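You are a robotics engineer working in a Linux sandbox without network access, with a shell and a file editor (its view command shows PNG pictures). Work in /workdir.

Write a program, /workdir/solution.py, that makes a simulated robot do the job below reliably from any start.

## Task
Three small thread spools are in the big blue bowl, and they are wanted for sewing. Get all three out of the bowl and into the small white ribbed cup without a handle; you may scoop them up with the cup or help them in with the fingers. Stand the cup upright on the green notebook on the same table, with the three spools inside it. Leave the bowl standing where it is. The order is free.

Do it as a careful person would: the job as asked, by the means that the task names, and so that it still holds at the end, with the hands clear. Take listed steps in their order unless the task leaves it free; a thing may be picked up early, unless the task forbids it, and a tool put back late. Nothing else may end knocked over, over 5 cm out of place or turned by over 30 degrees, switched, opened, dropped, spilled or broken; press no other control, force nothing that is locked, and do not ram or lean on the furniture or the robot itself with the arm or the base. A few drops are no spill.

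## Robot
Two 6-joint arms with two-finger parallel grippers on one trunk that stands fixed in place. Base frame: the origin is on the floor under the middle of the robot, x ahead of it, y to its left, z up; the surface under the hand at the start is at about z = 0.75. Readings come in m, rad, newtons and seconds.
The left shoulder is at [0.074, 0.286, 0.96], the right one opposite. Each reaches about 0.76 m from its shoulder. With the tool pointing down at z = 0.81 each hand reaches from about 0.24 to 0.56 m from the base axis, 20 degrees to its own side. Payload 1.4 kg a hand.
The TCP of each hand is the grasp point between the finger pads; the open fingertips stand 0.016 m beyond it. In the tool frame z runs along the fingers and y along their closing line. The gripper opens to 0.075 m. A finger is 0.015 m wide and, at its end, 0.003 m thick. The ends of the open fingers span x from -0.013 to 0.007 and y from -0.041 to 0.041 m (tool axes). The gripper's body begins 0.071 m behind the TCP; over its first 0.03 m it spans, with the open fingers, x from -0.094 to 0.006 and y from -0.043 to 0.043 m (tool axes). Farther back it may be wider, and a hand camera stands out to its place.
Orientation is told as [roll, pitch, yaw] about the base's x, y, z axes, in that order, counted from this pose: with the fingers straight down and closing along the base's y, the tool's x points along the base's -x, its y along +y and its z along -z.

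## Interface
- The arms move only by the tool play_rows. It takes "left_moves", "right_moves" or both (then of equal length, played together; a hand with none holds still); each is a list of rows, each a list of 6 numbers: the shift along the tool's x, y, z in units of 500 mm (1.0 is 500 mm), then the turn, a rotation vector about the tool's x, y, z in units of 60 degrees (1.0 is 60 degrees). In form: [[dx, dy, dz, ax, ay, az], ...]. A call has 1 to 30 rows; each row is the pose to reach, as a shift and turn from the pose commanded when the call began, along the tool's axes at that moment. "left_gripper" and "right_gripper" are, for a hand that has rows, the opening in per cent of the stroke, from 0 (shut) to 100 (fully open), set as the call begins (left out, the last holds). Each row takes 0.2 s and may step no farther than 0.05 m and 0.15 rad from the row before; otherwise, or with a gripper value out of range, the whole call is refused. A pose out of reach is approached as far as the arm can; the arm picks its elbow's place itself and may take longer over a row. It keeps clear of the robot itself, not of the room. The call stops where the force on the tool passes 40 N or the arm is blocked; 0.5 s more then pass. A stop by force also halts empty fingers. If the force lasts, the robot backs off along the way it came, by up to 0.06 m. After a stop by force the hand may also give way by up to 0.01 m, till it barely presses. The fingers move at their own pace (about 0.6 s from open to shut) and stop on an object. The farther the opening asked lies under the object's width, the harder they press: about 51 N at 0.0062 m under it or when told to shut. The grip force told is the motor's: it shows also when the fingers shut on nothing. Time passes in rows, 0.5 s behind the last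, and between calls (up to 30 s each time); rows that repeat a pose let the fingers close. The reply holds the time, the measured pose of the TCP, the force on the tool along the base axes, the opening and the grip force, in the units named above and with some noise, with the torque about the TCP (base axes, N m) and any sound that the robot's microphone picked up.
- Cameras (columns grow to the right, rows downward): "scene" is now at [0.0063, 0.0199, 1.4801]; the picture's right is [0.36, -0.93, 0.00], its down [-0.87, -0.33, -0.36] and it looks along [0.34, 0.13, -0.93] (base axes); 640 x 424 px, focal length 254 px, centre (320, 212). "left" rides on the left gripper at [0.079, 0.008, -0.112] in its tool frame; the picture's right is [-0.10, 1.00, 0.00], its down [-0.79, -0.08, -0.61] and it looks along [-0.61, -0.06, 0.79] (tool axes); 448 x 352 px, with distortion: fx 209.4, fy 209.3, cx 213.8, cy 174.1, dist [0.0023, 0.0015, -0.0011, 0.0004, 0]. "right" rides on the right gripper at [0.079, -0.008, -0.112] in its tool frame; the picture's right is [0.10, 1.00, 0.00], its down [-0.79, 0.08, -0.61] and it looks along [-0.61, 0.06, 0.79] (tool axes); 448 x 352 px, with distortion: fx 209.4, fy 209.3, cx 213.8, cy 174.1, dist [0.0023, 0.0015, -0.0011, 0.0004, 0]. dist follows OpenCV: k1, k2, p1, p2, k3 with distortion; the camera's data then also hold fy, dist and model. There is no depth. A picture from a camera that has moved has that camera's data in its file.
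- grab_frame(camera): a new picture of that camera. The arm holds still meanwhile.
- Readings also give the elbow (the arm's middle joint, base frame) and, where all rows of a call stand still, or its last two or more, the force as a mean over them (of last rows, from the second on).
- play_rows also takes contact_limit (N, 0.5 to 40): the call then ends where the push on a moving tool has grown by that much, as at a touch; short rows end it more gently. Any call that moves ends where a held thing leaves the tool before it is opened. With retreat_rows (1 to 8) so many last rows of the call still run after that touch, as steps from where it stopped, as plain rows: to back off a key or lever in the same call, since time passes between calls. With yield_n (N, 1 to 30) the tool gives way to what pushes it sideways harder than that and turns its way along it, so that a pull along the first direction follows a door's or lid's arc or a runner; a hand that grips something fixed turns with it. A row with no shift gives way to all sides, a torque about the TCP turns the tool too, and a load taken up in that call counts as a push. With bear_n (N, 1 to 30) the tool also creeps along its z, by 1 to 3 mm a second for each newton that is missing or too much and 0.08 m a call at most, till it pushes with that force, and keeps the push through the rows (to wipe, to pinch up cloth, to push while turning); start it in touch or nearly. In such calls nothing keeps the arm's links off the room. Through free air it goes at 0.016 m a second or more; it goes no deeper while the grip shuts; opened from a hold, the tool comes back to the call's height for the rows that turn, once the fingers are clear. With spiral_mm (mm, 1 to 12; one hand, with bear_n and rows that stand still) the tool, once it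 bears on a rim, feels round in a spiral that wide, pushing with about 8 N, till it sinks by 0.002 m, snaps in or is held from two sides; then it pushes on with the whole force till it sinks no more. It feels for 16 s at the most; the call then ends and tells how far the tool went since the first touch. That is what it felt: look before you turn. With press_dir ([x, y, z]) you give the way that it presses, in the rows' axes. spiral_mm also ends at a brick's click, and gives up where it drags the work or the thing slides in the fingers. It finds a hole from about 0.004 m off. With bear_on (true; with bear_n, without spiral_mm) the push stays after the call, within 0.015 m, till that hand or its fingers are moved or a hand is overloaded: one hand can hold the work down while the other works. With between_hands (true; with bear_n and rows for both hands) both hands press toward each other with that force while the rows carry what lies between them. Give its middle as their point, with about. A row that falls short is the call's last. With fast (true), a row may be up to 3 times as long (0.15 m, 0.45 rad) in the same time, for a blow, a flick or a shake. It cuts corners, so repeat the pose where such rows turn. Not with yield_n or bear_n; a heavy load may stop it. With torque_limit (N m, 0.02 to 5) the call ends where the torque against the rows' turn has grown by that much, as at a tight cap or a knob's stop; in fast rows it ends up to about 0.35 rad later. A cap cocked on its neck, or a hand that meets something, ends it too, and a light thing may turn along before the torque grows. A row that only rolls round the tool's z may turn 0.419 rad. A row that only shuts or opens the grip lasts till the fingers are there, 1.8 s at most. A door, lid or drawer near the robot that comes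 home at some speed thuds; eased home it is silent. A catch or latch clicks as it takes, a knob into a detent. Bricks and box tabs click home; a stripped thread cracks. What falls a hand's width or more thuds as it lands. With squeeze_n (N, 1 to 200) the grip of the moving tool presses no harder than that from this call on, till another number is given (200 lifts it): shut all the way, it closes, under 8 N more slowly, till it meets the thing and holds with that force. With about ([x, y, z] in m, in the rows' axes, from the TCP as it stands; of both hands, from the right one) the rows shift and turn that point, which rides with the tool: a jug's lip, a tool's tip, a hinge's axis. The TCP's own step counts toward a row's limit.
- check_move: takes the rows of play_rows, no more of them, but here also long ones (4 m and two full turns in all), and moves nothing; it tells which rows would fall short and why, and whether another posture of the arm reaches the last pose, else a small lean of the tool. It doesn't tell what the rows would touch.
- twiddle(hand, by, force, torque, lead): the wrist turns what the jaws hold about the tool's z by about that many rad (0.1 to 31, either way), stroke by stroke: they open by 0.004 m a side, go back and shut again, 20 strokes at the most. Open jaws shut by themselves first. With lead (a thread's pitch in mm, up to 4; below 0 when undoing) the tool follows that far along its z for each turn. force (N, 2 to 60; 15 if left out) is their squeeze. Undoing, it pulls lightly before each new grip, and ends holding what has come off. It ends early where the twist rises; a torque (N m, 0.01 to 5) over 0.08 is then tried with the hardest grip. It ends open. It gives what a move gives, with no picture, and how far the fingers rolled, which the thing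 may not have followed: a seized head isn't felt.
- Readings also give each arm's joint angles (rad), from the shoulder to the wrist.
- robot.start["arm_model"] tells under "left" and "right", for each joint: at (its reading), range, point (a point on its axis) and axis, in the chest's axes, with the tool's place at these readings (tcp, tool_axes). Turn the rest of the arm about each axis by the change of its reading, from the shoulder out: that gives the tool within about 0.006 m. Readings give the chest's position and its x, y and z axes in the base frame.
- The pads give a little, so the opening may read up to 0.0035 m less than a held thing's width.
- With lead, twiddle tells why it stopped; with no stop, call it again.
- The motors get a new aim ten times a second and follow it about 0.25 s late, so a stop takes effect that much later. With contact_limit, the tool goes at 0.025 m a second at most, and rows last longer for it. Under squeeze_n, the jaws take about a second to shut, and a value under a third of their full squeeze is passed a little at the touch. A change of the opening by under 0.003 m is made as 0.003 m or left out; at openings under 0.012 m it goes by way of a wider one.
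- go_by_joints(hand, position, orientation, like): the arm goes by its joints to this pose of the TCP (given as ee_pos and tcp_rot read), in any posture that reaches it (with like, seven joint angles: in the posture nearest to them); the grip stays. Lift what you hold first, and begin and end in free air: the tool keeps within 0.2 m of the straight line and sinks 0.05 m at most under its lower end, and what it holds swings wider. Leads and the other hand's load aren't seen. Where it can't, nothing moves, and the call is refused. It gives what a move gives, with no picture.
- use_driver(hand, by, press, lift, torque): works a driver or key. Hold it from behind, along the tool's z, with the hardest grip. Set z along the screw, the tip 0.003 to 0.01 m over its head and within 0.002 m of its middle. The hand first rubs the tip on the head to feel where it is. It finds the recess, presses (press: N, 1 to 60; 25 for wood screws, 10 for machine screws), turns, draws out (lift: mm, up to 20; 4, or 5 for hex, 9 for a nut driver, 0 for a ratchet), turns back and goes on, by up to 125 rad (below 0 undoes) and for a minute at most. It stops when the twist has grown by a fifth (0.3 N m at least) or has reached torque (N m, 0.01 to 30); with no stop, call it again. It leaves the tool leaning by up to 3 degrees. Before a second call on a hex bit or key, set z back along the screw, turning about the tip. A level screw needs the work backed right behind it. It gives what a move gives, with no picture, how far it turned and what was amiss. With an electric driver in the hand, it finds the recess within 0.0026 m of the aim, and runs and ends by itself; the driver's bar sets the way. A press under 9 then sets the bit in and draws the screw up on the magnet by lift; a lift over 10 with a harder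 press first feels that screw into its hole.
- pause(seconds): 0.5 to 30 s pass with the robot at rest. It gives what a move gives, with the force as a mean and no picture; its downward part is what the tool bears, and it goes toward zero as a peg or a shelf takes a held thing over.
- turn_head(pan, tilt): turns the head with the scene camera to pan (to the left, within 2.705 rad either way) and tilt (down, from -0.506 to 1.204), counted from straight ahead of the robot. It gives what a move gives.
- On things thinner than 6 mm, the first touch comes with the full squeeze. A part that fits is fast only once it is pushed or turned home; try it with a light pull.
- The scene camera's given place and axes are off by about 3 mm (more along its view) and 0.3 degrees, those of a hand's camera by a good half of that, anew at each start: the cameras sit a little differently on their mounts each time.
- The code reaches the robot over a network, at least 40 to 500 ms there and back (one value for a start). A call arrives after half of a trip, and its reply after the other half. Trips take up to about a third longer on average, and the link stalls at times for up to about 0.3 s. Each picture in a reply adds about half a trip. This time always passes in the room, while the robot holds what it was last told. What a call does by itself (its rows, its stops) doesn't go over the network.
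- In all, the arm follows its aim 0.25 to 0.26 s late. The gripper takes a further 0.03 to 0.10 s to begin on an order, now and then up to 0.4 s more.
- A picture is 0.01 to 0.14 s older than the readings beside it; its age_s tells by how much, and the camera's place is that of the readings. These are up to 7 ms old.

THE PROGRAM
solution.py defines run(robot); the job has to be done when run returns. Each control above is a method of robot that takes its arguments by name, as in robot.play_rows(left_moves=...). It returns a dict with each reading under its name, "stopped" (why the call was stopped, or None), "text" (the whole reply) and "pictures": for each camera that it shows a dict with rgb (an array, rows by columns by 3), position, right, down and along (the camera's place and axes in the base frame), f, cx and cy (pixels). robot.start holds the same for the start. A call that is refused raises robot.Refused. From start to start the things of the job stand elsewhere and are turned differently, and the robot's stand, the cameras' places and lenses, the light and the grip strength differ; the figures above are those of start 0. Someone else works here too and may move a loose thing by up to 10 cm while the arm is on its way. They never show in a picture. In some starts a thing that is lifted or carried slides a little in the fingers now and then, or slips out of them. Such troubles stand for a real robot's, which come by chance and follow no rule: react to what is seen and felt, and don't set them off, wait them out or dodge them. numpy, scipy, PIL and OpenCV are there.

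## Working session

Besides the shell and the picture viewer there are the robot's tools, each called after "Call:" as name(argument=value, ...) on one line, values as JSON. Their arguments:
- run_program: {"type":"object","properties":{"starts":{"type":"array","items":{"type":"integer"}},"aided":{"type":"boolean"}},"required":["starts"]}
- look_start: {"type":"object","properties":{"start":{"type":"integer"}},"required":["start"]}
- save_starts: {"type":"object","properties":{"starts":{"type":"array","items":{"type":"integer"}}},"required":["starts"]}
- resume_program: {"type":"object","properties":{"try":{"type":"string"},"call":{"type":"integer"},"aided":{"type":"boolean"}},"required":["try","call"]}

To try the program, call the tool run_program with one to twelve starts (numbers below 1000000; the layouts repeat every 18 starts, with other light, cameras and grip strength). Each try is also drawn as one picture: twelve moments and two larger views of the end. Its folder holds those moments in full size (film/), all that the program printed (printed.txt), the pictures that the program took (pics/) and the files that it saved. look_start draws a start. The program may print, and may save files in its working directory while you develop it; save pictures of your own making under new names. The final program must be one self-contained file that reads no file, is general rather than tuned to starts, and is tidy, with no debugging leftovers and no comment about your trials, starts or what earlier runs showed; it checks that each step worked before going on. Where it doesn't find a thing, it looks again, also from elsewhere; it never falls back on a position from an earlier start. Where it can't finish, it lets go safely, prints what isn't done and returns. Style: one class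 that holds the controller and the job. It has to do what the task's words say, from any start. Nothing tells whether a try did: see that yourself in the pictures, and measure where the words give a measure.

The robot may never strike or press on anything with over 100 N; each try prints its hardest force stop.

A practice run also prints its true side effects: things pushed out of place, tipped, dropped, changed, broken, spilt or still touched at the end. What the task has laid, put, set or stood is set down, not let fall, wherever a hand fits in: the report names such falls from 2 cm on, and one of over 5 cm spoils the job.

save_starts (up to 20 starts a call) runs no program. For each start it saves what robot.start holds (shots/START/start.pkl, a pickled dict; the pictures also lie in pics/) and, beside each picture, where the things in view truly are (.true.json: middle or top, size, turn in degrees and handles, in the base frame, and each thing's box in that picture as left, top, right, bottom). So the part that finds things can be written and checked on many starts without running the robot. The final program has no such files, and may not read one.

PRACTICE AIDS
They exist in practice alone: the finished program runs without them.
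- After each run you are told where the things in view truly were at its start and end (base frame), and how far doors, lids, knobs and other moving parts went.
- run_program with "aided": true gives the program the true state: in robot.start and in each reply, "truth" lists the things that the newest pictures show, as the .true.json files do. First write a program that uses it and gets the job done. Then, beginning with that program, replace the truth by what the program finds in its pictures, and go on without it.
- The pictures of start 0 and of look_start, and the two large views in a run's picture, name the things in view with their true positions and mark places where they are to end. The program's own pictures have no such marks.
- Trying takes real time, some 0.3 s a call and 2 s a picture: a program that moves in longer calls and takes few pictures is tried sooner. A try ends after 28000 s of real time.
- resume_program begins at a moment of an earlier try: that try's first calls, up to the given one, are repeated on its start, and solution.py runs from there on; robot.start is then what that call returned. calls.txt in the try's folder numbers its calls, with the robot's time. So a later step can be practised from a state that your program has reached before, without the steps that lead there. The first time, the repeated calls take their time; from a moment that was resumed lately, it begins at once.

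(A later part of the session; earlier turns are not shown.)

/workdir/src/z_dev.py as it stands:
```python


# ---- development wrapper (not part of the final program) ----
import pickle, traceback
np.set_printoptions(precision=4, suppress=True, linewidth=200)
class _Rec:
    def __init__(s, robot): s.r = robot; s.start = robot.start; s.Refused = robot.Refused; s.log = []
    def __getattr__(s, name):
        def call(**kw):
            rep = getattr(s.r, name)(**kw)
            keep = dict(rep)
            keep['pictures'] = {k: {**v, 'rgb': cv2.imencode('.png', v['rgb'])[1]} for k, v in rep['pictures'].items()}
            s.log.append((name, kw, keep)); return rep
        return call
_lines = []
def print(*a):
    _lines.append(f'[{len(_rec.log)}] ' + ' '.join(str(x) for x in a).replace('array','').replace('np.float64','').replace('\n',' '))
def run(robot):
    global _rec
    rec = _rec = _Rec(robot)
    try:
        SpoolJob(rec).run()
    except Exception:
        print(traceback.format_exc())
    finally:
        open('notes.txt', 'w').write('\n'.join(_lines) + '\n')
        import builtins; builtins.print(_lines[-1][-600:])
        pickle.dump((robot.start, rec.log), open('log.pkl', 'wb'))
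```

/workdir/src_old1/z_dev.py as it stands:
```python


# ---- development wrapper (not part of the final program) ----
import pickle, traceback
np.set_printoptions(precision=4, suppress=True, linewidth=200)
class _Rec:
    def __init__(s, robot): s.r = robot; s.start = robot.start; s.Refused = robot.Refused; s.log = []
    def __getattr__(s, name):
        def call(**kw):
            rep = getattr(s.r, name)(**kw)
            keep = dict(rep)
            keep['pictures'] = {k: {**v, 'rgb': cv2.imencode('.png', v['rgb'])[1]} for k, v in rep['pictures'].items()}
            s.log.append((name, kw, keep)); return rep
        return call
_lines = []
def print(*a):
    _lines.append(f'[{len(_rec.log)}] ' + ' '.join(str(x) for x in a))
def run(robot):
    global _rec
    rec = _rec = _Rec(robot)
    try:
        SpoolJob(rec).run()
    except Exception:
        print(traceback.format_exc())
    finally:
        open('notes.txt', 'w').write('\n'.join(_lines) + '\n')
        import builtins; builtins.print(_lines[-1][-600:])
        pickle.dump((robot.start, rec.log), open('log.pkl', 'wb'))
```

```bash
cd /workdir && ls && cat build.sh && wc -l src/*.py && cat src/a_head.py
```

```text
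build.sh
devlib.py
e1.py
e2.py
ev.py
jl.py
job.py
jt.py
kin.py
lag.py
mont.py
ov.py
ov2.py
per0.py
pics
pics.py
replay.py
res.py
runs
shots
show.py
solution.py
src
src_old1
start0
t_held.py
t_rim.py
t_spools.py
t_survey.py
tab.py
tl.py
x_fric.py
#!/bin/bash
cd /workdir; cat src/[a-y]_*.py > job.py
if [ "$1" = final ]; then cp job.py solution.py; else cat job.py src/z_dev.py > solution.py; fi
  231 src/a_head.py
  247 src/b_motion.py
  365 src/c_vision.py
  421 src/d_job.py
   28 src/z_dev.py
 1292 total
"""Move three thread spools from the blue bowl into the white cup and stand the cup on the notebook.

The head camera maps the table. The empty cup is pinched by its wall and stood close to the bowl,
the spools are set into it one by one, and the filled cup is carried low over the table to the
notebook. Every fine move is measured in the hand camera against the rim of the bowl or the cup,
which also tells how far the hand truly is from where the motors read it.

Lengths are in metres and angles in radians, in the base frame unless a name says otherwise.
"""
import contextlib
import itertools

import cv2
import numpy as np
from scipy.spatial.transform import Rotation

HANDS = ("left", "right")
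UP = np.array([0.0, 0.0, 1.0])
TOOL_DOWN = np.diag([-1.0, 1.0, -1.0])
STROKE = 0.075
PINCH_OPENING = 0.018
PICK_OPENING = 0.041
HOLD_OPENING = 0.03
HELD_WIDTHS = {"cup": (0.002, 0.014), "spool": (0.019, 0.033)}
MOST_STEPS = 30
FRICTION = np.array([3.0, 13.0, 7.0, 4.0, 2.6, 4.3]) / 1000    # how far each joint trails its command
FINGERTIP = np.array([0.001, 0.0, 0.016])       # between the ends of the fingers, tool frame
PLACE_TILTS = ((-0.4, 0.75), (-0.1, 0.75), (0.3, 0.75))         # ranges to try for standing a spool down
SIGHT = np.array([-0.34, 0.0, 0.94])            # from the hand camera past the fingertips, tool frame
CAMERA_POINT = np.array([0.085, 0.0, -0.12])    # middle of the hand camera's housing, tool frame

TABLE_Z = 0.75
NOTEBOOK_SIZE = np.array([0.155, 0.21])
NOTEBOOK_Z = TABLE_Z + 0.013
# The radii of rim, foot and floor; the heights of rim and floor; the wall's thickness; the distance to
# look from; and the room to leave round a spool.
VESSELS = {
    "bowl": {"radius": 0.075, "foot": 0.061, "inner": 0.059, "height": 0.063, "floor": 0.004, "wall": 0.004,
             "look": 0.22, "spacing": 0.012},
    "cup": {"radius": 0.045, "foot": 0.042, "inner": 0.038, "height": 0.046, "floor": 0.0075, "wall": 0.007,
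            "look": 0.195, "spacing": 0.003},
}
CUP, BOWL = VESSELS["cup"], VESSELS["bowl"]
CUP_LIP = 0.0047
SPOOL_COUNT = 3
LYING = np.pi / 2
SPOOL_RADIUS = 0.014
SPOOL_HALF = 0.0215
THREAD_RADIUS = 0.0123
HOLE_RADIUS = 0.0029
# Points on a spool, as rows of place along its axis, radius and angle from its front. The edges are
# the hole, the near end, both ends of the thread, the far end and, last, the thread's two sides.
SPOOL_SIDES = 14
SPOOL_EDGES = np.hstack([np.broadcast_arrays(*part) for part in (
    (SPOOL_HALF, HOLE_RADIUS, np.arange(8) * np.pi / 4 + 0.39),
    (0.0208, SPOOL_RADIUS, np.pi + np.linspace(-1.6, 1.6, 12)),
    (0.0173, SPOOL_RADIUS, np.linspace(-1.3, 1.3, 10)),
    (-0.0146, THREAD_RADIUS, np.linspace(-1.2, 1.2, 9)),
    (-0.021, SPOOL_RADIUS, np.linspace(-1.3, 1.3, 9)),
    (np.tile(np.linspace(-0.012, 0.01, 7), 2), THREAD_RADIUS, np.repeat([1.48, -1.48], 7)))])
SPOOL_FACE = np.hstack([np.broadcast_arrays(SPOOL_HALF, radius, np.arange(count) * 2 * np.pi / count)
                        for radius, count in ((0.001, 4), (0.0065, 8), (0.0105, 8))])

TABLE_CELL = 0.004                              # the table map: cell size, corner and cells in x, y
TABLE_CORNER = np.array([0.16, -0.8])
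TABLE_CELLS = (200, 400)


def other_hand(hand):
    return HANDS[1 - HANDS.index(hand)]


def turn(vector):
    """The rotation matrix of a rotation vector."""
    return cv2.Rodrigues(np.asarray(vector, float))[0]


def turn_vector(matrix):
    """The rotation vector of a rotation matrix."""
    return Rotation.from_matrix(matrix).as_rotvec()


def norm(vectors):
    return np.linalg.norm(vectors, axis=-1)


def unit(vectors):
    return vectors / (norm(vectors)[..., None] + 1e-12)


def turn_between(source, goal):
    """The smallest rotation that takes one unit vector to another."""
    axis = np.cross(source, goal)
    return turn(unit(axis) * np.arctan2(norm(axis), source @ goal))


def heading(angle):
    """Level unit vectors at these angles from the base's x."""
    return np.stack([np.cos(angle), np.sin(angle), np.zeros_like(angle, float)], -1)


def bearing(vector):
    return np.arctan2(vector[..., 1], vector[..., 0])


def wrap(angle):
    return (angle + np.pi) % (2 * np.pi) - np.pi


def at_height(point, z):
    return np.array([point[0], point[1], z])


def tool_axes(yaw, tilt):
    """Tool axes with the jaws closing level and the fingers leaning by tilt from down toward yaw."""
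    return turn(yaw * UP) @ turn([0.0, -tilt, 0.0]) @ TOOL_DOWN


def subdivide(start, poses, step, angle):
    """The poses, with more between them so that none is over a step or an angle from the one before."""
    path = [start]
    for position, axes in poses:
        last, last_axes = path[-1]
        swing = turn_vector(axes @ last_axes.T)
        count = int(max(1, np.ceil(norm(position - last) / step), np.ceil(norm(swing) / angle)))
        path += [(last + (position - last) * k / count, turn(swing * k / count) @ last_axes)
                 for k in range(1, count + 1)]
    return path[1:]


def ring(radius, count):
    """Points and tangents of a level circle about the origin."""
    spokes = heading(np.arange(count) * 2 * np.pi / count)
    return radius * spokes, np.cross(UP, spokes)


def lattice(centre, span, step, rises=(0.0,)):
    """Points in a disc about centre, repeated at each of the rises."""
    ticks = np.arange(-round(span / step), round(span / step) + 1) * step
    offsets = np.stack(np.meshgrid(ticks, ticks, rises), -1).reshape(-1, 3)
    return centre + offsets[norm(offsets[:, :2]) <= span + 1e-9]


def tilted(centres, angles=(0.0,)):
    """Rows of each centre followed by each pair of the angles."""
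    pairs = np.array(list(itertools.product(angles, angles)))
    return np.hstack([np.repeat(centres, len(pairs), axis=0), np.tile(pairs, (len(centres), 1))])


def peaks(points, scores, apart, count):
    """Indices of the best scoring points that keep a distance from each other."""
    scores, found = np.array(scores, float), []
    while len(found) < count and np.isfinite(scores).any():
        found.append(int(np.argmax(scores)))
        scores[norm(points - points[found[-1]]) < apart] = -np.inf
    return found


def blur(image, sigma):
    return cv2.GaussianBlur(np.ascontiguousarray(image), (0, 0), sigma)


def opened(mask, size):
    """A mask without its parts that are thinner than size."""
    return cv2.morphologyEx(mask.astype(np.uint8), cv2.MORPH_OPEN, np.ones((size, size), np.uint8))


def hull_mask(pixels, shape):
    """A mask of the convex hull of pixels."""
    return cv2.fillConvexPoly(np.zeros(shape, np.uint8), cv2.convexHull(np.round(pixels).astype(np.int32)), 1)


def project(view, points):
    """Pixel coordinates of points."""
    local = (np.asarray(points) - view["origin"]) @ view["axes"]
    return local[..., :2] / np.maximum(local[..., 2:], 1e-3) * view["focal"] + view["centre"]


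def project_edges(view, points, tangents):
    """Pixels of edge points and their normals, which point out of a circle seen from above."""
    pixels = project(view, points)
    along = project(view, points + 1e-4 * tangents) - pixels
    return pixels, unit(np.stack([-along[..., 1], along[..., 0]], -1))


def sample(image, pixels):
    """Interpolated values of a float image, NaN outside it."""
    flat = np.clip(pixels, -9, 9999).reshape(-1, 2).astype(np.float32)
    padded = np.vstack([flat, np.zeros((-len(flat) % 1024, 2), np.float32)]).reshape(-1, 1024, 2)
    values = cv2.remap(image, padded, None, cv2.INTER_LINEAR, borderValue=(np.nan,) * 4)
    return values.reshape((-1,) + image.shape[2:])[:len(flat)].reshape(pixels.shape[:-1] + image.shape[2:])


def fit_outline(view, image, outline, guess, spread, windows=(6, 4, 2.5, 2.5), faint=2.0):
    """Fit the parameters of outline(parameters) -> (points, tangents) to the edges of an image.

    In a grey image an edge has to get darker along its normal; in a colour image any change counts.
    The parameters are held to the guess within spread. Returns them, and for each point of the
    outline whether it lies on an edge.
    """
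    guess, spread = np.array(guess, float), np.array(spread, float)
    fitted = guess.copy()
    for window in windows:
        pixels, normals = project_edges(view, *outline(fitted))
        steps = np.arange(-window, window + 0.01, 0.25)
        probes = pixels[:, None] + steps[:, None] * normals[:, None]
        half = 0.75 * normals[:, None]
        drop = np.nan_to_num(sample(image, probes - half) - sample(image, probes + half)) / 1.5
        if image.ndim == 3:
            drop = norm(drop) / np.sqrt(3)
        rows = np.arange(len(pixels))
        best = np.argmax(drop * (1 - 0.5 * (steps / window) ** 2), axis=1)
        for _ in range(3):
            near = np.clip(best[:, None] + [-1, 0, 1], 0, len(steps) - 1)
            best = near[rows, np.argmax(drop[rows[:, None], near], axis=1)]
        strength, edges = drop[rows, best], probes[rows, best]
        found = (strength > faint) & (best > 0) & (best < len(steps) - 1)

        def misses(parameters):
            return np.sum((project(view, outline(parameters)[0]) - edges) * normals, axis=1)

        for _ in range(3):
            miss = misses(fitted)
            slope = np.column_stack([misses(fitted + d) - miss for d in 1e-5 * np.eye(len(guess))]) / 1e-5
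            weight = found * np.clip(strength / (4 * faint), 0, 1) / (1 + (4 * miss / window) ** 2) ** 2
            stiffness = slope.T @ (weight[:, None] * slope) + np.diag(spread ** -2)
            pull = slope.T @ (weight * miss) + (fitted - guess) / spread ** 2
            fitted = fitted - np.linalg.solve(stiffness, pull)
    return fitted, found & (np.abs(misses(fitted)) < 1.0)
```

```bash
cd /workdir && cat src/b_motion.py
```

```text
class SpoolJob:
    """The controller of both arms, what they have seen of the table, and the job's steps.

    A pose is a pair of the TCP's position and the tool's axes. A spool is a pair of its centre and
    its axis. A vessel is known by the centre of its rim.
    """

    def __init__(self, robot):
        self.robot = robot
        self.readings = dict(robot.start)
        self.chains = {hand: self.read_chain(hand) for hand in HANDS}
        self.aim = {hand: self.read_pose(hand) for hand in HANDS}   # the commanded poses
        self.friction = {hand: FRICTION for hand in HANDS}      # how far the joints trail their command
        self.sag = {hand: np.zeros(6) for hand in HANDS}        # how far the joints rest from their command
        self.shift = {hand: np.zeros(3) for hand in HANDS}      # true less read position
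        self.lean = {hand: np.zeros(3) for hand in HANDS}       # true less read turn, with the arm straight ahead
        self.cameras = {}                                       # each hand camera's place in the tool frame
        self.mounts = {hand: [] for hand in HANDS}              # measured errors of the camera's place
        self.parked = {hand: False for hand in HANDS}
        self.rims = {"bowl": None, "cup": None}
        self.notebook = None                                    # centre and angle of the short side
        self.table = None                                       # the maps made from the head camera's view
        self.first_table = None
        self.hand = "right"                                     # the hand at work; the other is parked
        self.load = None                                        # the kind of thing that it holds
        self.held = None                                        # its centre and axis in the tool frame
        self.contents = {"bowl": [], "cup": []}                 # the spools seen, from the rim's centre
        self.stowed = 0                                         # spools that were let go in the cup
        self.tried = []                                         # poses that were gone for
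        self.setbacks = 0

    # ------------------------------------------------------------------ the arms' geometry

    def read_chain(self, hand):
        model = self.readings["arm_model"][hand]
        chest = np.array(self.readings["chest position"])
        real = [i for i, (low, high) in enumerate(model["range"]) if high > low]
        chain = {key: np.array(model[key], float)[real] for key in ("at", "range", "point", "axis")}
        chain["real"] = real
        chain["point"] += chest
        chain["tcp"] = chest + model["tcp"]
        chain["tool"] = Rotation.from_matrix(np.transpose(model["tool_axes"])).as_matrix()
        return chain

    def forward(self, hand, joints):
        """The pose at these joint angles, and its Jacobian."""
        chain = self.chains[hand]
        axes, origin, hinges, points = np.eye(3), np.zeros(3), [], []
        for axis, point, angle in zip(chain["axis"], chain["point"], joints - chain["at"]):
            hinges.append(axes @ axis)
            points.append(axes @ point + origin)
            axes = axes @ turn(axis * angle)
            origin = points[-1] - axes @ point
        position = axes @ chain["tcp"] + origin
        jacobian = np.hstack([np.cross(hinges, position - np.array(points)), hinges]).T
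        return position, axes @ chain["tool"], jacobian

    def solve(self, hand, pose, joints, margin=0.02):
        """The joint angles near these that come closest to a pose, and whether they reach it.

        The elbow is kept bent, since the readings of a stretched arm are far off. At a limit the
        tool's axes give way before its position does.
        """
        low, high = (self.chains[hand]["range"] + [margin, -margin]).T
        low[2] = 0.65 + 2 * margin
        scale = np.array([1.0, 1.0, 1.0, 0.05, 0.05, 0.05])
        for _ in range(15):
            position, axes, jacobian = self.forward(hand, joints)
            error = scale * np.r_[pose[0] - position, cv2.Rodrigues(pose[1] @ axes.T)[0].ravel()]
            if norm(error) < 1e-5:
                break
            jacobian = scale[:, None] * jacobian
            for _ in range(2):
                step = jacobian.T @ np.linalg.solve(jacobian @ jacobian.T + 1e-5 * np.eye(6), error)
                jacobian = jacobian * np.where(step > 0, joints < high, joints > low)
            joints = np.clip(joints + step / max(1.0, np.abs(step).max() / 0.5), low, high)
        return joints, norm(error) < 2e-4

    def reaches(self, hand, position, axes):
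        """Whether the arm gets to a true pose with its elbow well bent and its joints off their ends."""
        joints = np.array([self.azimuth(hand, position) * self.chains[hand]["axis"][0, 2], 0.7, 1.6, 0.6, np.pi / 2, 0])
        return self.solve(hand, self.as_read(hand, position, axes), joints, 0.12)[1]

    def shoulder(self, hand):
        return self.chains[hand]["point"][0]

    def azimuth(self, hand, point):
        return bearing(point - self.shoulder(hand))

    def distance(self, hand, point):
        return norm((point - self.shoulder(hand))[..., :2])

    def easy_tilt(self, hand, point, least=0.2):
        """How far the fingers lean outward to work at a point without stretching the arm."""
        return float(np.clip((self.distance(hand, point) - 0.425) / 0.255, least, 0.85))

    # ------------------------------------------------------------------ moving

    def read_pose(self, hand):
        axes = Rotation.from_euler("xyz", self.readings[f"{hand}_tcp_rot"]).as_matrix() @ TOOL_DOWN
        return np.array(self.readings[f"{hand}_ee_pos"]), axes

    def pose(self, hand):
        """The best estimate of the tool's true pose."""
        position, axes = self.read_pose(hand)
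        return position + self.shift[hand], self.lean_at(hand, position) @ axes

    def as_read(self, hand, position, axes):
        """What the motors read when the tool is at a true pose."""
        return position - self.shift[hand], self.lean_at(hand, position).T @ axes

    def lean_at(self, hand, position):
        """The turn from the tool's read axes to its true ones, which goes round with the arm."""
        return turn(turn(self.azimuth(hand, position) * UP) @ self.lean[hand])

    def width(self, hand):
        return self.readings[f"{hand}_gripper_width"]

    def holds(self, hand, kind):
        return HELD_WIDTHS[kind][0] < self.width(hand) < HELD_WIDTHS[kind][1]

    def joints(self, hand):
        """The joint angles that go with the read pose."""
        measured = np.array(self.readings[f"{hand}_joint angles"])[self.chains[hand]["real"]]
        return self.solve(hand, self.read_pose(hand), measured)[0]

    def play(self, hand, aims, opening=None):
        """Command the hand through these poses, and raise a setback if it is stopped or loses its load."""
        aims = subdivide(self.aim[hand], aims, 0.049, 0.145)
        for first in range(0, len(aims), 30):
            batch, (start, start_axes) = aims[first:first + 30], self.aim[hand]
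            rows = [np.r_[(position - start) @ start_axes / 0.5,
                          turn_vector(start_axes.T @ axes) / (np.pi / 3)].tolist()
                    for position, axes in batch]
            order = {f"{hand}_moves": rows}
            if opening is not None:
                order[f"{hand}_gripper"] = float(np.clip(100 * opening / STROKE, 0, 100))
            self.readings.update(self.robot.play_rows(**order))
            self.parked[hand] = False
            self.aim[hand] = self.read_pose(hand) if self.readings["stopped"] else batch[-1]
            if self.readings["stopped"]:
                raise RuntimeError(f"the {hand} hand was stopped ({self.readings['stopped']})")
            if self.load and not self.holds(hand, self.load):
                raise RuntimeError(f"the {self.load} has left the fingers")

    def move(self, hand, poses, step=0.03, opening=None):
        """Go through these true poses in rows of a step's length.

        Each joint is told to go as much farther as its friction and its sag hold it back. That
        lead is bounded, which also bounds the push on whatever the hand meets.
        """
        joints, aims = self.joints(hand), []
        for position, axes in subdivide(self.pose(hand), poses, step, 4 * max(step, 0.015)):
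            before, joints = joints, self.solve(hand, self.as_read(hand, position, axes), joints)[0]
            way = np.clip((joints - before) / 0.004, -1, 1)
            aims.append(self.forward(hand, joints + way * self.friction[hand] + self.sag[hand])[:2])
        self.play(hand, aims, opening)
        short = np.clip(joints - self.joints(hand), -0.006, 0.006)
        self.sag[hand] = np.clip(self.sag[hand] + 0.2 * short, -0.015, 0.015)
        self.friction[hand] = np.clip(self.friction[hand] + 0.15 * way * short, 0.7 * FRICTION, 1.5 * FRICTION)

    def settle(self, hand, position, axes, within=0.001, tries=3):
        """Go slowly to a pose close by and work off the error. Returns what is left of the way."""
        for _ in range(tries):
            self.move(hand, [(position, axes)], 0.012)
            error = position - self.pose(hand)[0]
            if norm(error[:2]) < within and abs(error[2]) < 1.5 * within:
                break
        return error

    def lower(self, hand, position, axes, step=0.014):
        """Go down to a pose in short steps, but stop on whatever is met. Returns the height that is left."""
        top = self.pose(hand)[0][2]
        for z in np.linspace(top, position[2], 2 + int(abs(top - position[2]) / step))[1:]:
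            if self.settle(hand, at_height(position, z), axes, 0.0015, 2)[2] < -0.007:
                break
        return self.pose(hand)[0][2] - position[2]

    def set_down(self, hand, position, axes):
        """Go down to a pose, or as much farther as it takes to feel the held thing stand, and let go."""
        self.lower(hand, position - 0.04 * UP, axes, 0.005)
        print("down", self.pose(hand)[0] - position, self.readings[f"{hand}_ft_force"])
        self.let_go(hand)

    def set_jaws(self, hand, opening):
        self.move(hand, [self.pose(hand)] * 3, opening=opening)

    def grip(self, hand, kind, thing):
        """Shut the jaws on a thing, given by its centre and axis."""
        self.set_jaws(hand, 0.0)
        if not self.holds(hand, kind):
            raise RuntimeError(f"the fingers did not get hold of the {kind}")
        position, axes = self.pose(hand)
        self.load, self.held = kind, ((thing[0] - position) @ axes, thing[1] @ axes)

    def let_go(self, hand):
        """Open shut jaws just enough, and rise straight up out of whatever the fingers are in."""
        self.load = None
        if self.readings[f"{hand}_finger_force"] > 3:
            self.set_jaws(hand, PINCH_OPENING if self.width(hand) < 0.014 else self.width(hand) + 0.0085)
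        position, axes = self.pose(hand)
        if position[2] < TABLE_Z + 0.1:
            self.move(hand, [(position + 0.055 * UP, axes)], 0.014)

    def travel(self, hand, position, axes, opening=None):
        """Take the empty hand to a pose over the top of what stands on the table."""
        self.park(other_hand(hand))
        self.hand = hand
        self.move(hand, self.arch(hand, position, axes) + [(position, axes)], 0.04, opening)

    def arch(self, hand, position, axes):
        """Poses that lead up, round the shoulder and down again to a pose."""
        start, start_axes = self.pose(hand)
        far = norm((position - start)[:2]) > 0.2
        height = TABLE_Z + (0.2 if far else 0.105)
        ends = [self.drawn_in(hand, at_height(end, max(end[2], height)), end_axes)
                for end, end_axes in ((start, start_axes), (position, axes))]
        if start[2] >= height - 0.01:
            ends[0] = start
        yaws = [self.azimuth(hand, end) + wrap(bearing(a[:, 1]) - np.pi / 2 - self.azimuth(hand, end))
                for end, a in zip(ends, (start_axes, axes))]
        first, last = (turn(-yaw * UP) @ a for yaw, a in zip(yaws, (start_axes, axes)))
        poses = [(at_height(start, max(start[2], TABLE_Z + 0.095)), start_axes)]
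        for part in np.linspace(0, 1, 4 if far else 3):
            upright = turn(part * turn_vector(last @ first.T)) @ first
            between = turn((yaws[0] + part * (yaws[1] - yaws[0])) * UP) @ upright
            poses.append((self.drawn_in(hand, ends[0] + part * (ends[1] - ends[0]), between), between))
        poses.append((position, axes))
        return [pose for pose, before in zip(poses, [(start, start_axes)] + poses)
                if norm(pose[0] - before[0]) > 0.004 or not np.allclose(pose[1], before[1], atol=0.02)] or poses[-1:]

    def drawn_in(self, hand, position, axes):
        """The position, drawn toward the shoulder as far as is needed to reach it."""
        inward = -heading(self.azimuth(hand, position))
        for back in np.arange(0, 0.16, 0.015):
            if self.reaches(hand, position + back * inward, axes):
                return position + back * inward
        return position

    def park(self, hand):
        """Swing the empty hand out of the head camera's view and of the other arm's way."""
        if not self.parked[hand]:
            yaw = np.sign(self.shoulder(hand)[1]) * 0.95
            position = at_height(self.shoulder(hand) + 0.27 * heading(yaw), TABLE_Z + 0.24)
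            self.move(hand, self.arch(hand, position, tool_axes(yaw, 0.0)), 0.045)
            self.parked[hand] = True
```

```bash
cd /workdir && cat src/c_vision.py
```

```text
    # ------------------------------------------------------------------ cameras

    def make_view(self, picture):
        """A pinhole view from a picture, placed where its camera is read to be."""
        focal = np.array([picture["f"], picture.get("fy", picture["f"])], float)
        centre = np.array([picture["cx"], picture["cy"]], float)
        rgb = np.ascontiguousarray(picture["rgb"])
        if picture.get("dist") is not None:
            matrix = np.array([[focal[0], 0, centre[0]], [0, focal[1], centre[1]], [0, 0, 1]])
            maps = cv2.initUndistortRectifyMap(matrix, np.array(picture["dist"], float), None, matrix,
                                               rgb.shape[1::-1], cv2.CV_32FC1)
            rgb = cv2.remap(rgb, *maps, cv2.INTER_CUBIC, borderMode=cv2.BORDER_REPLICATE)
        axes = np.column_stack([picture["right"], picture["down"], picture["along"]])
        return {"origin": np.array(picture["position"], float), "axes": Rotation.from_matrix(axes).as_matrix(),
                "focal": focal, "centre": centre, "rgb": blur(rgb.astype(np.float32), 0.7)}

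    def head_view(self):
        return self.make_view(self.robot.grab_frame(camera="scene")["pictures"]["scene"])

    def hand_view(self, hand, picture=None):
        """A view of the hand's camera, placed by the best estimate of the tool's pose."""
        view = self.make_view(picture or self.robot.grab_frame(camera=hand)["pictures"][hand])
        if hand not in self.cameras:
            position, axes = self.read_pose(hand)
            self.cameras[hand] = {"origin": (view["origin"] - position) @ axes, "axes": axes.T @ view["axes"]}
        if self.width(hand) > 0.04:
            self.measure_mount(hand, {**view, **self.cameras[hand]})
        self.place_view(hand, view)
        return view

    def place_view(self, hand, view):
        (position, axes), camera = self.pose(hand), self.cameras[hand]
        error = np.median(self.mounts[hand], axis=0) if self.mounts[hand] else 0.0
        view["origin"], view["axes"] = position + axes @ (camera["origin"] - error), axes @ camera["axes"]

    def measure_mount(self, hand, view):
        """Find the open fingertips in a view in the tool frame, to learn where the camera truly sits."""
        half, rise = self.width(hand) / 2, np.linspace(0.002, 0.018, 12)
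        points, tangents = [], []
        for side in (1, -1):
            outer = np.column_stack([0.0056 + 0 * rise, side * (half + 0.0029 + 0.185 * rise), 0.016 - rise])
            inner = np.column_stack([-0.0044 - 0.87 * rise, side * (half + 0 * rise), 0.016 - rise])
            points += [outer, inner, [[0.0056, side * (half + 0.0015), 0.016]] * 3]
            tangents += [side * np.gradient(outer, axis=0), -side * np.gradient(inner, axis=0), [[0, 1, 0]] * 3]
        points, tangents = np.vstack(points), unit(np.vstack(tangents))
        error, on_edge = fit_outline(view, view["rgb"].max(axis=2), lambda x: (points + x, tangents),
                                     np.zeros(3), [0.003] * 3, (8, 5, 3, 2.5))
        if on_edge.mean() > 0.85:
            self.mounts[hand].append(error)

    # ------------------------------------------------------------------ finding the bowl and the cup

    def silhouette(self, view, kind, rims, count):
        """The edges of vessels: the rim, the outline and, of the cup, the rim's inner edge.

        The outline is the foot wherever the wall faces the camera, and the rim elsewhere. Each of
        the rims is given as its centre, followed by its small turns about the base's x and y.
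        """
        vessel, turns = VESSELS[kind], np.concatenate([rims[..., 3:], 0 * rims[..., :1]], axis=-1)
        frames = Rotation.from_rotvec(-turns).as_matrix()
        spokes, tangents = (vectors @ frames for vectors in ring(1.0, count))
        rim = rims[..., None, :3] + vessel["radius"] * spokes
        down = (vessel["foot"] - vessel["radius"]) * spokes - vessel["height"] * frames[..., 2:, :]
        facing = np.sum((view["origin"] - rim) * np.cross(down, tangents), axis=-1) > 0
        edges = [(rim, tangents), (rim + facing[..., None] * down, tangents)]
        if kind == "cup":
            edges.append((rim - CUP_LIP * spokes, -tangents))
        return [np.concatenate(part, axis=-2) for part in zip(*edges)]

    def blueness(self, view):
        """An image in which both vessels stand out from the table and the notebook at any exposure."""
        red, green, blue = np.moveaxis(view["rgb"], -1, 0)
        return blue - 0.7 * np.maximum(red, green)

    def rim_scores(self, view, kind, rims, grain):
        """How well a vessel's edges would fit at each of the rims, to within a grain of pixels."""
        image = blur(self.blueness(view), grain)
        slope = np.dstack([cv2.Sobel(image, -1, 1, 0, scale=0.125), cv2.Sobel(image, -1, 0, 1, scale=0.125)])
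        slope /= norm(slope)[..., None] + 2.6 / grain
        pixels, normals = project_edges(view, *self.silhouette(view, kind, rims, 24))
        fall = -np.nan_to_num(np.sum(sample(slope, pixels) * normals, axis=-1))
        return np.mean(np.maximum(fall, 0) ** 3, axis=1)

    def has_colour(self, view, kind, rim):
        """Whether the inside of a vessel at this place is light blue for the bowl, white for the cup."""
        colours = sample(view["rgb"], project(view, lattice(rim, 0.92 * VESSELS[kind]["radius"], 0.004)))
        colours = colours[np.isfinite(colours[:, 0])]
        if len(colours) < 30:
            return False
        red, green, blue = colours.T
        if kind == "bowl":
            return np.mean((blue > 1.06 * red) & (green > 0.98 * red) & (green > 0.65 * blue)) > 0.25
        return np.mean((blue > 0.72 * red) & (blue < 1.15 * red) & (green < 1.12 * red) & (red > 110)) > 0.3

    def rim_fits(self, view, kind, rims, spread, least=0.4):
        """The centres and axes of the vessels that fit near these rims, best first."""
        grain = max(1.3, 0.0018 * view["focal"][0] / norm(rims[:, :3].mean(axis=0) - view["origin"]))
        scores, image, fits = self.rim_scores(view, kind, rims, grain), self.blueness(view), []
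        for index in peaks(rims * [1, 1, 1, 0.15, 0.15], scores, 0.012, 8):
            if scores[index] > 0.65 * scores.max():
                x, on_edge = fit_outline(view, image, lambda x: self.silhouette(view, kind, x, 100), rims[index],
                                         spread, (4 * grain, 2.5 * grain, 3, 2.5, 2.5))
                fits.append((on_edge.mean() + 0.02 * (not fits), x[:3], turn([x[3], x[4], 0.0]) @ UP))
        self.support = max(f[0] for f in fits)
        return [fit[1:] for fit in sorted(fits, key=lambda fit: -fit[0]) if fit[0] > least]

    def anchor(self, hand, view, kind):
        """Find a standing vessel in the hand's view, and correct the hand's pose and the view by it."""
        known, position = self.rims[kind], self.pose(hand)[0]
        rims = np.vstack([tilted(lattice(known, 0.036, 0.004, np.arange(-3, 4) * 0.006), (-0.07, 0.0, 0.07)),
                          tilted(lattice(known, 0.13, 0.005, (-0.01, 0.0, 0.01)))])
        found = next(iter(self.rim_fits(view, kind, rims, [0.02, 0.02, 0.02, 0.05, 0.05], 0.5)), None)
        if found is None or found[1][2] < np.cos(0.3):
            raise RuntimeError(f"the {kind} is not seen where it was")
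        level = turn_between(found[1], UP)
        shift = self.shift[hand] + known - position - level @ (found[0] - position)
        if norm(shift) > 0.035:
            raise RuntimeError(f"the {kind} has moved")
        self.shift[hand] = shift
        self.lean[hand] = turn_vector(level @ self.lean_at(hand, position)) @ turn(self.azimuth(hand, position) * UP)
        self.place_view(hand, view)

    # ------------------------------------------------------------------ mapping the table

    def table_points(self, z):
        cells = np.stack(np.meshgrid(*map(np.arange, TABLE_CELLS), indexing="ij"), -1)
        return np.dstack([TABLE_CORNER + TABLE_CELL * cells, np.full(TABLE_CELLS, z)])

    def top_view(self, view, z):
        """For each cell of the table map at a height: its colour, and whether it shows the table or the notebook."""
        colours = np.nan_to_num(sample(view["rgb"], project(view, self.table_points(z))))
        red, green, blue = np.moveaxis(colours, -1, 0)
        wood = (red > 1.45 * blue) & (red >= 0.98 * green) | (red > 235) & (green > 235)
        return colours, wood, (green > 1.1 * red) & (green > 1.1 * blue) & (green > 70)

    def on_map(self, field, points):
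        """A table map's values at these points."""
        cells = (points[..., :2] - TABLE_CORNER) / TABLE_CELL
        return np.nan_to_num(sample(field, cells[..., ::-1]))

    def behind(self, points):
        """The places on the table that points hide from the head camera."""
        eye = self.table["eye"]
        return eye + (points - eye) * (eye[2] - TABLE_Z) / (eye[2] - points[..., 2:])

    def map_table(self, view):
        """Map how far each cell lies inside the table's edge, and which cells show things. False if it is not seen."""
        colours, wood, cover = self.top_view(view, TABLE_Z)
        red = colours[..., 0]
        count, labels, stats, _ = cv2.connectedComponentsWithStats(opened(wood & (red > 0.75 * np.percentile(red, 85)), 5))
        if count < 2 or stats[1:, cv2.CC_STAT_AREA].max() < 5000:
            return False
        top = labels == 1 + np.argmax(stats[1:, cv2.CC_STAT_AREA])
        inside = TABLE_CELL * cv2.distanceTransform(hull_mask(np.argwhere(top)[:, ::-1], TABLE_CELLS), cv2.DIST_L2, 5)
        things = ~(wood & (red > 0.45 * np.median(red[top]))) & ~cover & (inside > 0.012)
        self.table = {"eye": view["origin"], "colours": colours, "inside": inside, "things": things}
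        return True

    def map_room(self):
        """Map the cells that the vessels hide, and how far each cell is from the other things."""
        vessels = np.zeros(TABLE_CELLS, bool)
        for kind, rim in self.rims.items():
            outline = np.vstack([rim + ring(VESSELS[kind]["radius"] + 0.006, 24)[0] - drop * UP
                                 for drop in (0, VESSELS[kind]["height"])])
            vessels |= hull_mask((self.behind(outline)[:, 1::-1] - TABLE_CORNER[::-1]) / TABLE_CELL, TABLE_CELLS) > 0
        things = self.table["things"] & ~vessels & (self.notebook_margin(self.table_points(TABLE_Z)) < -0.02)
        self.table.update(vessels=vessels, free=TABLE_CELL * cv2.distanceTransform(1 - opened(things, 3), cv2.DIST_L2, 5))
        self.first_table = self.first_table or self.table

    def find_notebook(self, view, known=None):
        """The centre and the short side's angle of the green notebook, which may be partly hidden, or None.

        A known place is kept as long as it fits the view about as well as any.
        """
        _, wood, cover = self.top_view(view, NOTEBOOK_Z)
        votes, points = cover.astype(np.float32) - wood, self.table_points(NOTEBOOK_Z)
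        offsets, angles = points[:71, :71] - points[35, 35], np.arange(0, np.pi, 0.04)
        masks = (np.clip(0.5 + self.notebook_margin(offsets, (0.0, angle)) / TABLE_CELL, 0, 1) for angle in angles)
        shares = np.array([cv2.filter2D(votes, -1, mask / mask.sum(), borderType=cv2.BORDER_CONSTANT) for mask in masks])
        if known is not None:
            print("share", shares.max(), votes[self.notebook_margin(points, known) > 0].mean())
        if known is not None and votes[self.notebook_margin(points, known) > 0].mean() > shares.max() - 0.06:
            return known
        if shares.max() < 0.2:
            return None
        angle = angles[np.argmax(shares.max(axis=(1, 2)))]
        return points[(shares > shares.max() - 0.005).any(axis=0)].mean(axis=0), angle

    def notebook_margin(self, points, notebook=None):
        """How far points lie inside the notebook's edge; negative outside."""
        centre, angle = notebook or self.notebook
        beyond = np.abs((points - centre) @ turn(angle * UP))[..., :2] - NOTEBOOK_SIZE / 2
        return -norm(np.maximum(beyond, 0)) - np.minimum(beyond.max(axis=-1), 0)

    def ground(self, points):
        """The height of the table or the notebook under points."""
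        return np.where(self.notebook_margin(points) > 0, NOTEBOOK_Z, TABLE_Z)

    def find_vessel(self, view, kind):
        """The rim's centre of a vessel anywhere on the near part of the table, or None."""
        centres = self.table_points(TABLE_Z)[self.table["inside"] > 0.015]
        centres = centres[(centres[:, 0] < 0.78) & (np.abs(centres[:, 1]) < 0.62)]
        centres[:, 2] = self.ground(centres) + VESSELS[kind]["height"]
        if kind == "cup":
            centres = centres[norm((centres - self.rims["bowl"])[:, :2]) > 0.1]
        fits = self.rim_fits(view, kind, tilted(centres), [0.01, 0.01, 1e-4, 1e-4, 1e-4])
        return next((rim for rim, _ in fits if self.has_colour(view, kind, rim)), None)

    def survey(self):
        """Clear the view and map the table, the notebook, the bowl and the cup."""
        for hand in HANDS:
            self.park(hand)
        for pan, tilt in ((0.0, 1.05), (-0.35, 1.15), (0.35, 1.15), (0.0, 0.85)):
            if norm(np.subtract(self.readings["head pan, tilt"], (pan, tilt))) > 0.02:
                self.readings.update(self.robot.turn_head(pan=pan, tilt=tilt))
            view = self.head_view()
            notebook = self.find_notebook(view) if self.map_table(view) else None
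            if notebook is None:
                continue
            self.notebook = notebook
            for kind in ("bowl", "cup"):
                rim = self.find_vessel(view, kind)
                if rim is None:
                    break
                self.rims[kind] = rim
            else:
                return self.map_room()
        raise RuntimeError("the notebook, the bowl and the cup were not all found")

    # ------------------------------------------------------------------ finding spools

    def spool_points(self, view, centres, axes, along, radius, angle):
        """Points on spools, given along the axis toward the camera and round it from the front.

        Returns them with their tangents round the axis, and the axes turned toward the camera.
        """
        sight = view["origin"] - centres
        axes = axes * np.where(np.sum(axes * sight, axis=-1) < 0, -1, 1)[..., None]
        side = unit(np.cross(axes, sight))
        frames = np.stack([np.cross(side, axes), side, axes], -2)
        spokes = heading(angle)
        points = centres[..., None, :] + (radius[:, None] * spokes + along[:, None] * UP) @ frames
        return points, np.cross(UP, spokes) @ frames, axes

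    def spool_outline(self, view, centres, axes):
        """The edges of spools: the near end, the hole in it, the thread and the far end."""
        points, tangents, axes = self.spool_points(view, centres, axes, *SPOOL_EDGES)
        tangents[..., -SPOOL_SIDES:, :] = axes[..., None, :]
        return points, tangents

    def edge_field(self, view):
        """For each pixel: the doubled direction of a sharp edge there, the brightness, and 1 while it is unclaimed."""
        detail = view["rgb"] - blur(view["rgb"], 3.0)
        across, down = (cv2.Sobel(detail, -1, *order, scale=0.125) for order in ((1, 0), (0, 1)))
        xx, xy, yy = (blur(np.mean(product, axis=2), 0.6) for product in (across ** 2, across * down, down ** 2))
        total = xx + yy + 8.0
        return np.dstack([(xx - yy) / total, 2 * xy / total, view["rgb"].mean(axis=2), np.ones_like(total)])

    def spool_scores(self, view, field, centres, axes, kind=None):
        """How well the edges, and a dark hole in the near end, bear out a spool at each pose."""
        points, tangents = self.spool_outline(view, centres, axes)
        pixels, normals = project_edges(view, points, tangents)
        values = np.nan_to_num(sample(field, pixels))
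        agreement = (values[..., 0] * (normals[..., 0] ** 2 - normals[..., 1] ** 2)
                     + values[..., 1] * 2 * normals[..., 0] * normals[..., 1])
        facing = np.abs(np.sum(unit(view["origin"] - centres) * axes, axis=-1))
        along, radius, angle = SPOOL_EDGES
        aside = (SPOOL_HALF - along) * (np.sqrt(1 - facing ** 2) / (facing + 1e-6))[..., None]
        shown = (along > 0.017) | (np.hypot(radius * np.cos(angle) + aside, radius * np.sin(angle)) > 0.016)
        shown &= values[..., 3] > 0.5
        shown[..., :8] &= facing[..., None] > 0.25
        if kind is not None:
            rim, sight = self.rims[kind], view["origin"] - points
            crossing = points + sight * np.maximum((rim[2] - points[..., 2:]) / sight[..., 2:], 0)
            shown &= (norm((crossing - rim)[..., :2]) < VESSELS[kind]["radius"] - 0.005) | (points[..., 2] > rim[2])
        edges = np.sum(agreement * shown, axis=-1) / np.sqrt(len(along) * np.maximum(shown.sum(axis=-1), 25))
        face = np.nan_to_num(sample(field, project(view, self.spool_points(view, centres, axes, *SPOOL_FACE)[0])))
        flange = np.sort(face[..., 4:, 2], axis=-1)
        hole = face[..., 0, 3] * (flange[..., 2] - face[..., :4, 2].mean(axis=-1)) / (flange[..., -2] + 20)
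        return edges + np.clip(2 * hole, -0.03, 0.2) * np.clip(4 * facing - 1.5, 0, 1)

    def fit_spool(self, view, spool, spread, swing):
        """Refine a spool's pose, within a spread of its centre and a swing of its axis."""
        centre, axis = spool

        def outline(x):
            return self.spool_outline(view, x[:3], turn(x[3:]) @ axis)

        x = fit_outline(view, view["rgb"], outline, np.r_[centre, 0, 0, 0], np.r_[spread, swing], (3, 2, 2), 2.5)[0]
        return x[:3], turn(x[3:]) @ axis

    def spool_height(self, axis):
        """How high the centre of a spool with this axis is over what it rests on."""
        return SPOOL_HALF * np.abs(axis[..., 2]) + SPOOL_RADIUS * norm(axis[..., :2])

    def resting_poses(self, floor, span, leans):
        """Centres and axes of spools that rest within a span of a point on a floor, leaning by these angles."""
        centres, axes = [], []
        for lean in leans:
            headings = np.arange(0, np.pi * (1 if lean == LYING else 2), 0.22 / max(np.sin(lean), 0.03))
            for axis in np.sin(lean) * heading(headings) + np.cos(lean) * UP:
                centres.append(lattice(floor + self.spool_height(axis) * UP, span, 0.002 if lean else 0.001))
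                axes.append(np.tile(axis, (len(centres[-1]), 1)))
        return np.vstack(centres), np.vstack(axes)

    def best_spools(self, view, centres, axes, count, kind=None, least=0.5):
        """Up to count spools, apart from each other, that the view shows at some of these poses."""
        field, spools = self.edge_field(view), []
        while len(spools) < count and len(centres):
            scores = np.concatenate([self.spool_scores(view, field, centres[i:i + 3000], axes[i:i + 3000], kind)
                                     for i in range(0, len(centres), 3000)])
            scores -= 0.25 * (np.abs(axes[:, 2] - 0.5) < 0.49)
            best = np.argmax(scores)
            upright = axes[best, 2] == 1
            spool = self.fit_spool(view, (centres[best], axes[best]), [0.002, 0.002, 1e-4 if upright else 0.001],
                                   [1e-4 if upright else 0.1] * 3)
            if max(self.spool_scores(view, field, *spool, kind), scores[best]) < least:
                break
            spools.append(spool)
            claimed = hull_mask(project(view, self.spool_outline(view, *spool)[0]), field.shape[:2])
            field[cv2.dilate(claimed, np.ones((3, 3), np.uint8)) > 0, 3] = 0
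            cores = centres[:, None] + np.array([-0.012, 0, 0.012])[:, None] * axes[:, None]
            left = (self.spool_gap(cores, spool).min(axis=1) > 0.007) & (scores > 0.05)
            centres, axes = centres[left], axes[left]
        return spools

    def spools_in(self, view, kind):
        """The spools in a vessel."""
        vessel = VESSELS[kind]
        floor = self.rims[kind] + (vessel["floor"] - vessel["height"]) * UP
        leans = (0, LYING) if kind == "bowl" else (0, 0.35, 0.7, 1.05, LYING)
        centres, axes = self.resting_poses(floor, vessel["inner"] - 0.008, leans)
        inside = norm((centres - SPOOL_HALF * axes - floor)[:, :2]) < vessel["inner"] - 0.006
        return self.best_spools(view, centres[inside], axes[inside], SPOOL_COUNT, kind)

    def spool_near(self, view, place):
        """A spool in the open near a place, or None."""
        floors = [at_height(place, self.ground(place) + error) for error in (-0.008, 0.0, 0.008)]
        centres, axes = map(np.vstack, zip(*(self.resting_poses(floor, 0.045, (0, LYING)) for floor in floors)))
        outside = np.all([norm((centres - rim)[:, :2]) > VESSELS[kind]["foot"] for kind, rim in self.rims.items()], axis=0)
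        found = self.best_spools(view, centres[outside], axes[outside], 1)
        return found[0] if found else None

    def spool_again(self, view, spool, kind):
        """A resting spool found anew close to where it was; more widely if no vessel has fixed the view."""
        centres = lattice(spool[0], 0.008, 0.001) if kind else lattice(spool[0], 0.025, 0.0015, np.arange(-3, 4) * 0.003)
        found = self.best_spools(view, centres, np.tile(spool[1], (len(centres), 1)), 1, kind, 0.35)
        if not found:
            raise RuntimeError("the spool is not seen where it was")
        return found[0]

    def held_spool(self, hand, view):
        """The spool between the fingers in the tool frame, allowing that it has slid down or swung."""
        (position, axes), held = self.pose(hand), self.held
        pivot = position + axes @ self.over_finger(0.4, 0.012)
        slides, swings = (grid.ravel() for grid in np.meshgrid(np.arange(-4, 21) * 0.001, np.arange(-12, 13) * 0.05))
        turns = Rotation.from_rotvec(swings[:, None] * axes[:, 1])
        centres = pivot + turns.apply(position + axes @ held[0] - pivot) - slides[:, None] * UP
        lines = turns.apply(axes @ held[1])
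        scores = self.spool_scores(view, self.edge_field(view), centres, lines) - 8 * np.abs(slides) - 0.4 * np.abs(swings)
        best = np.argmax(scores)
        if scores[best] < 0.3 or (abs(slides[best]) < 0.0025 and abs(swings[best]) < 0.06):
            return held
        return (centres[best] - position) @ axes, lines[best] @ axes
```

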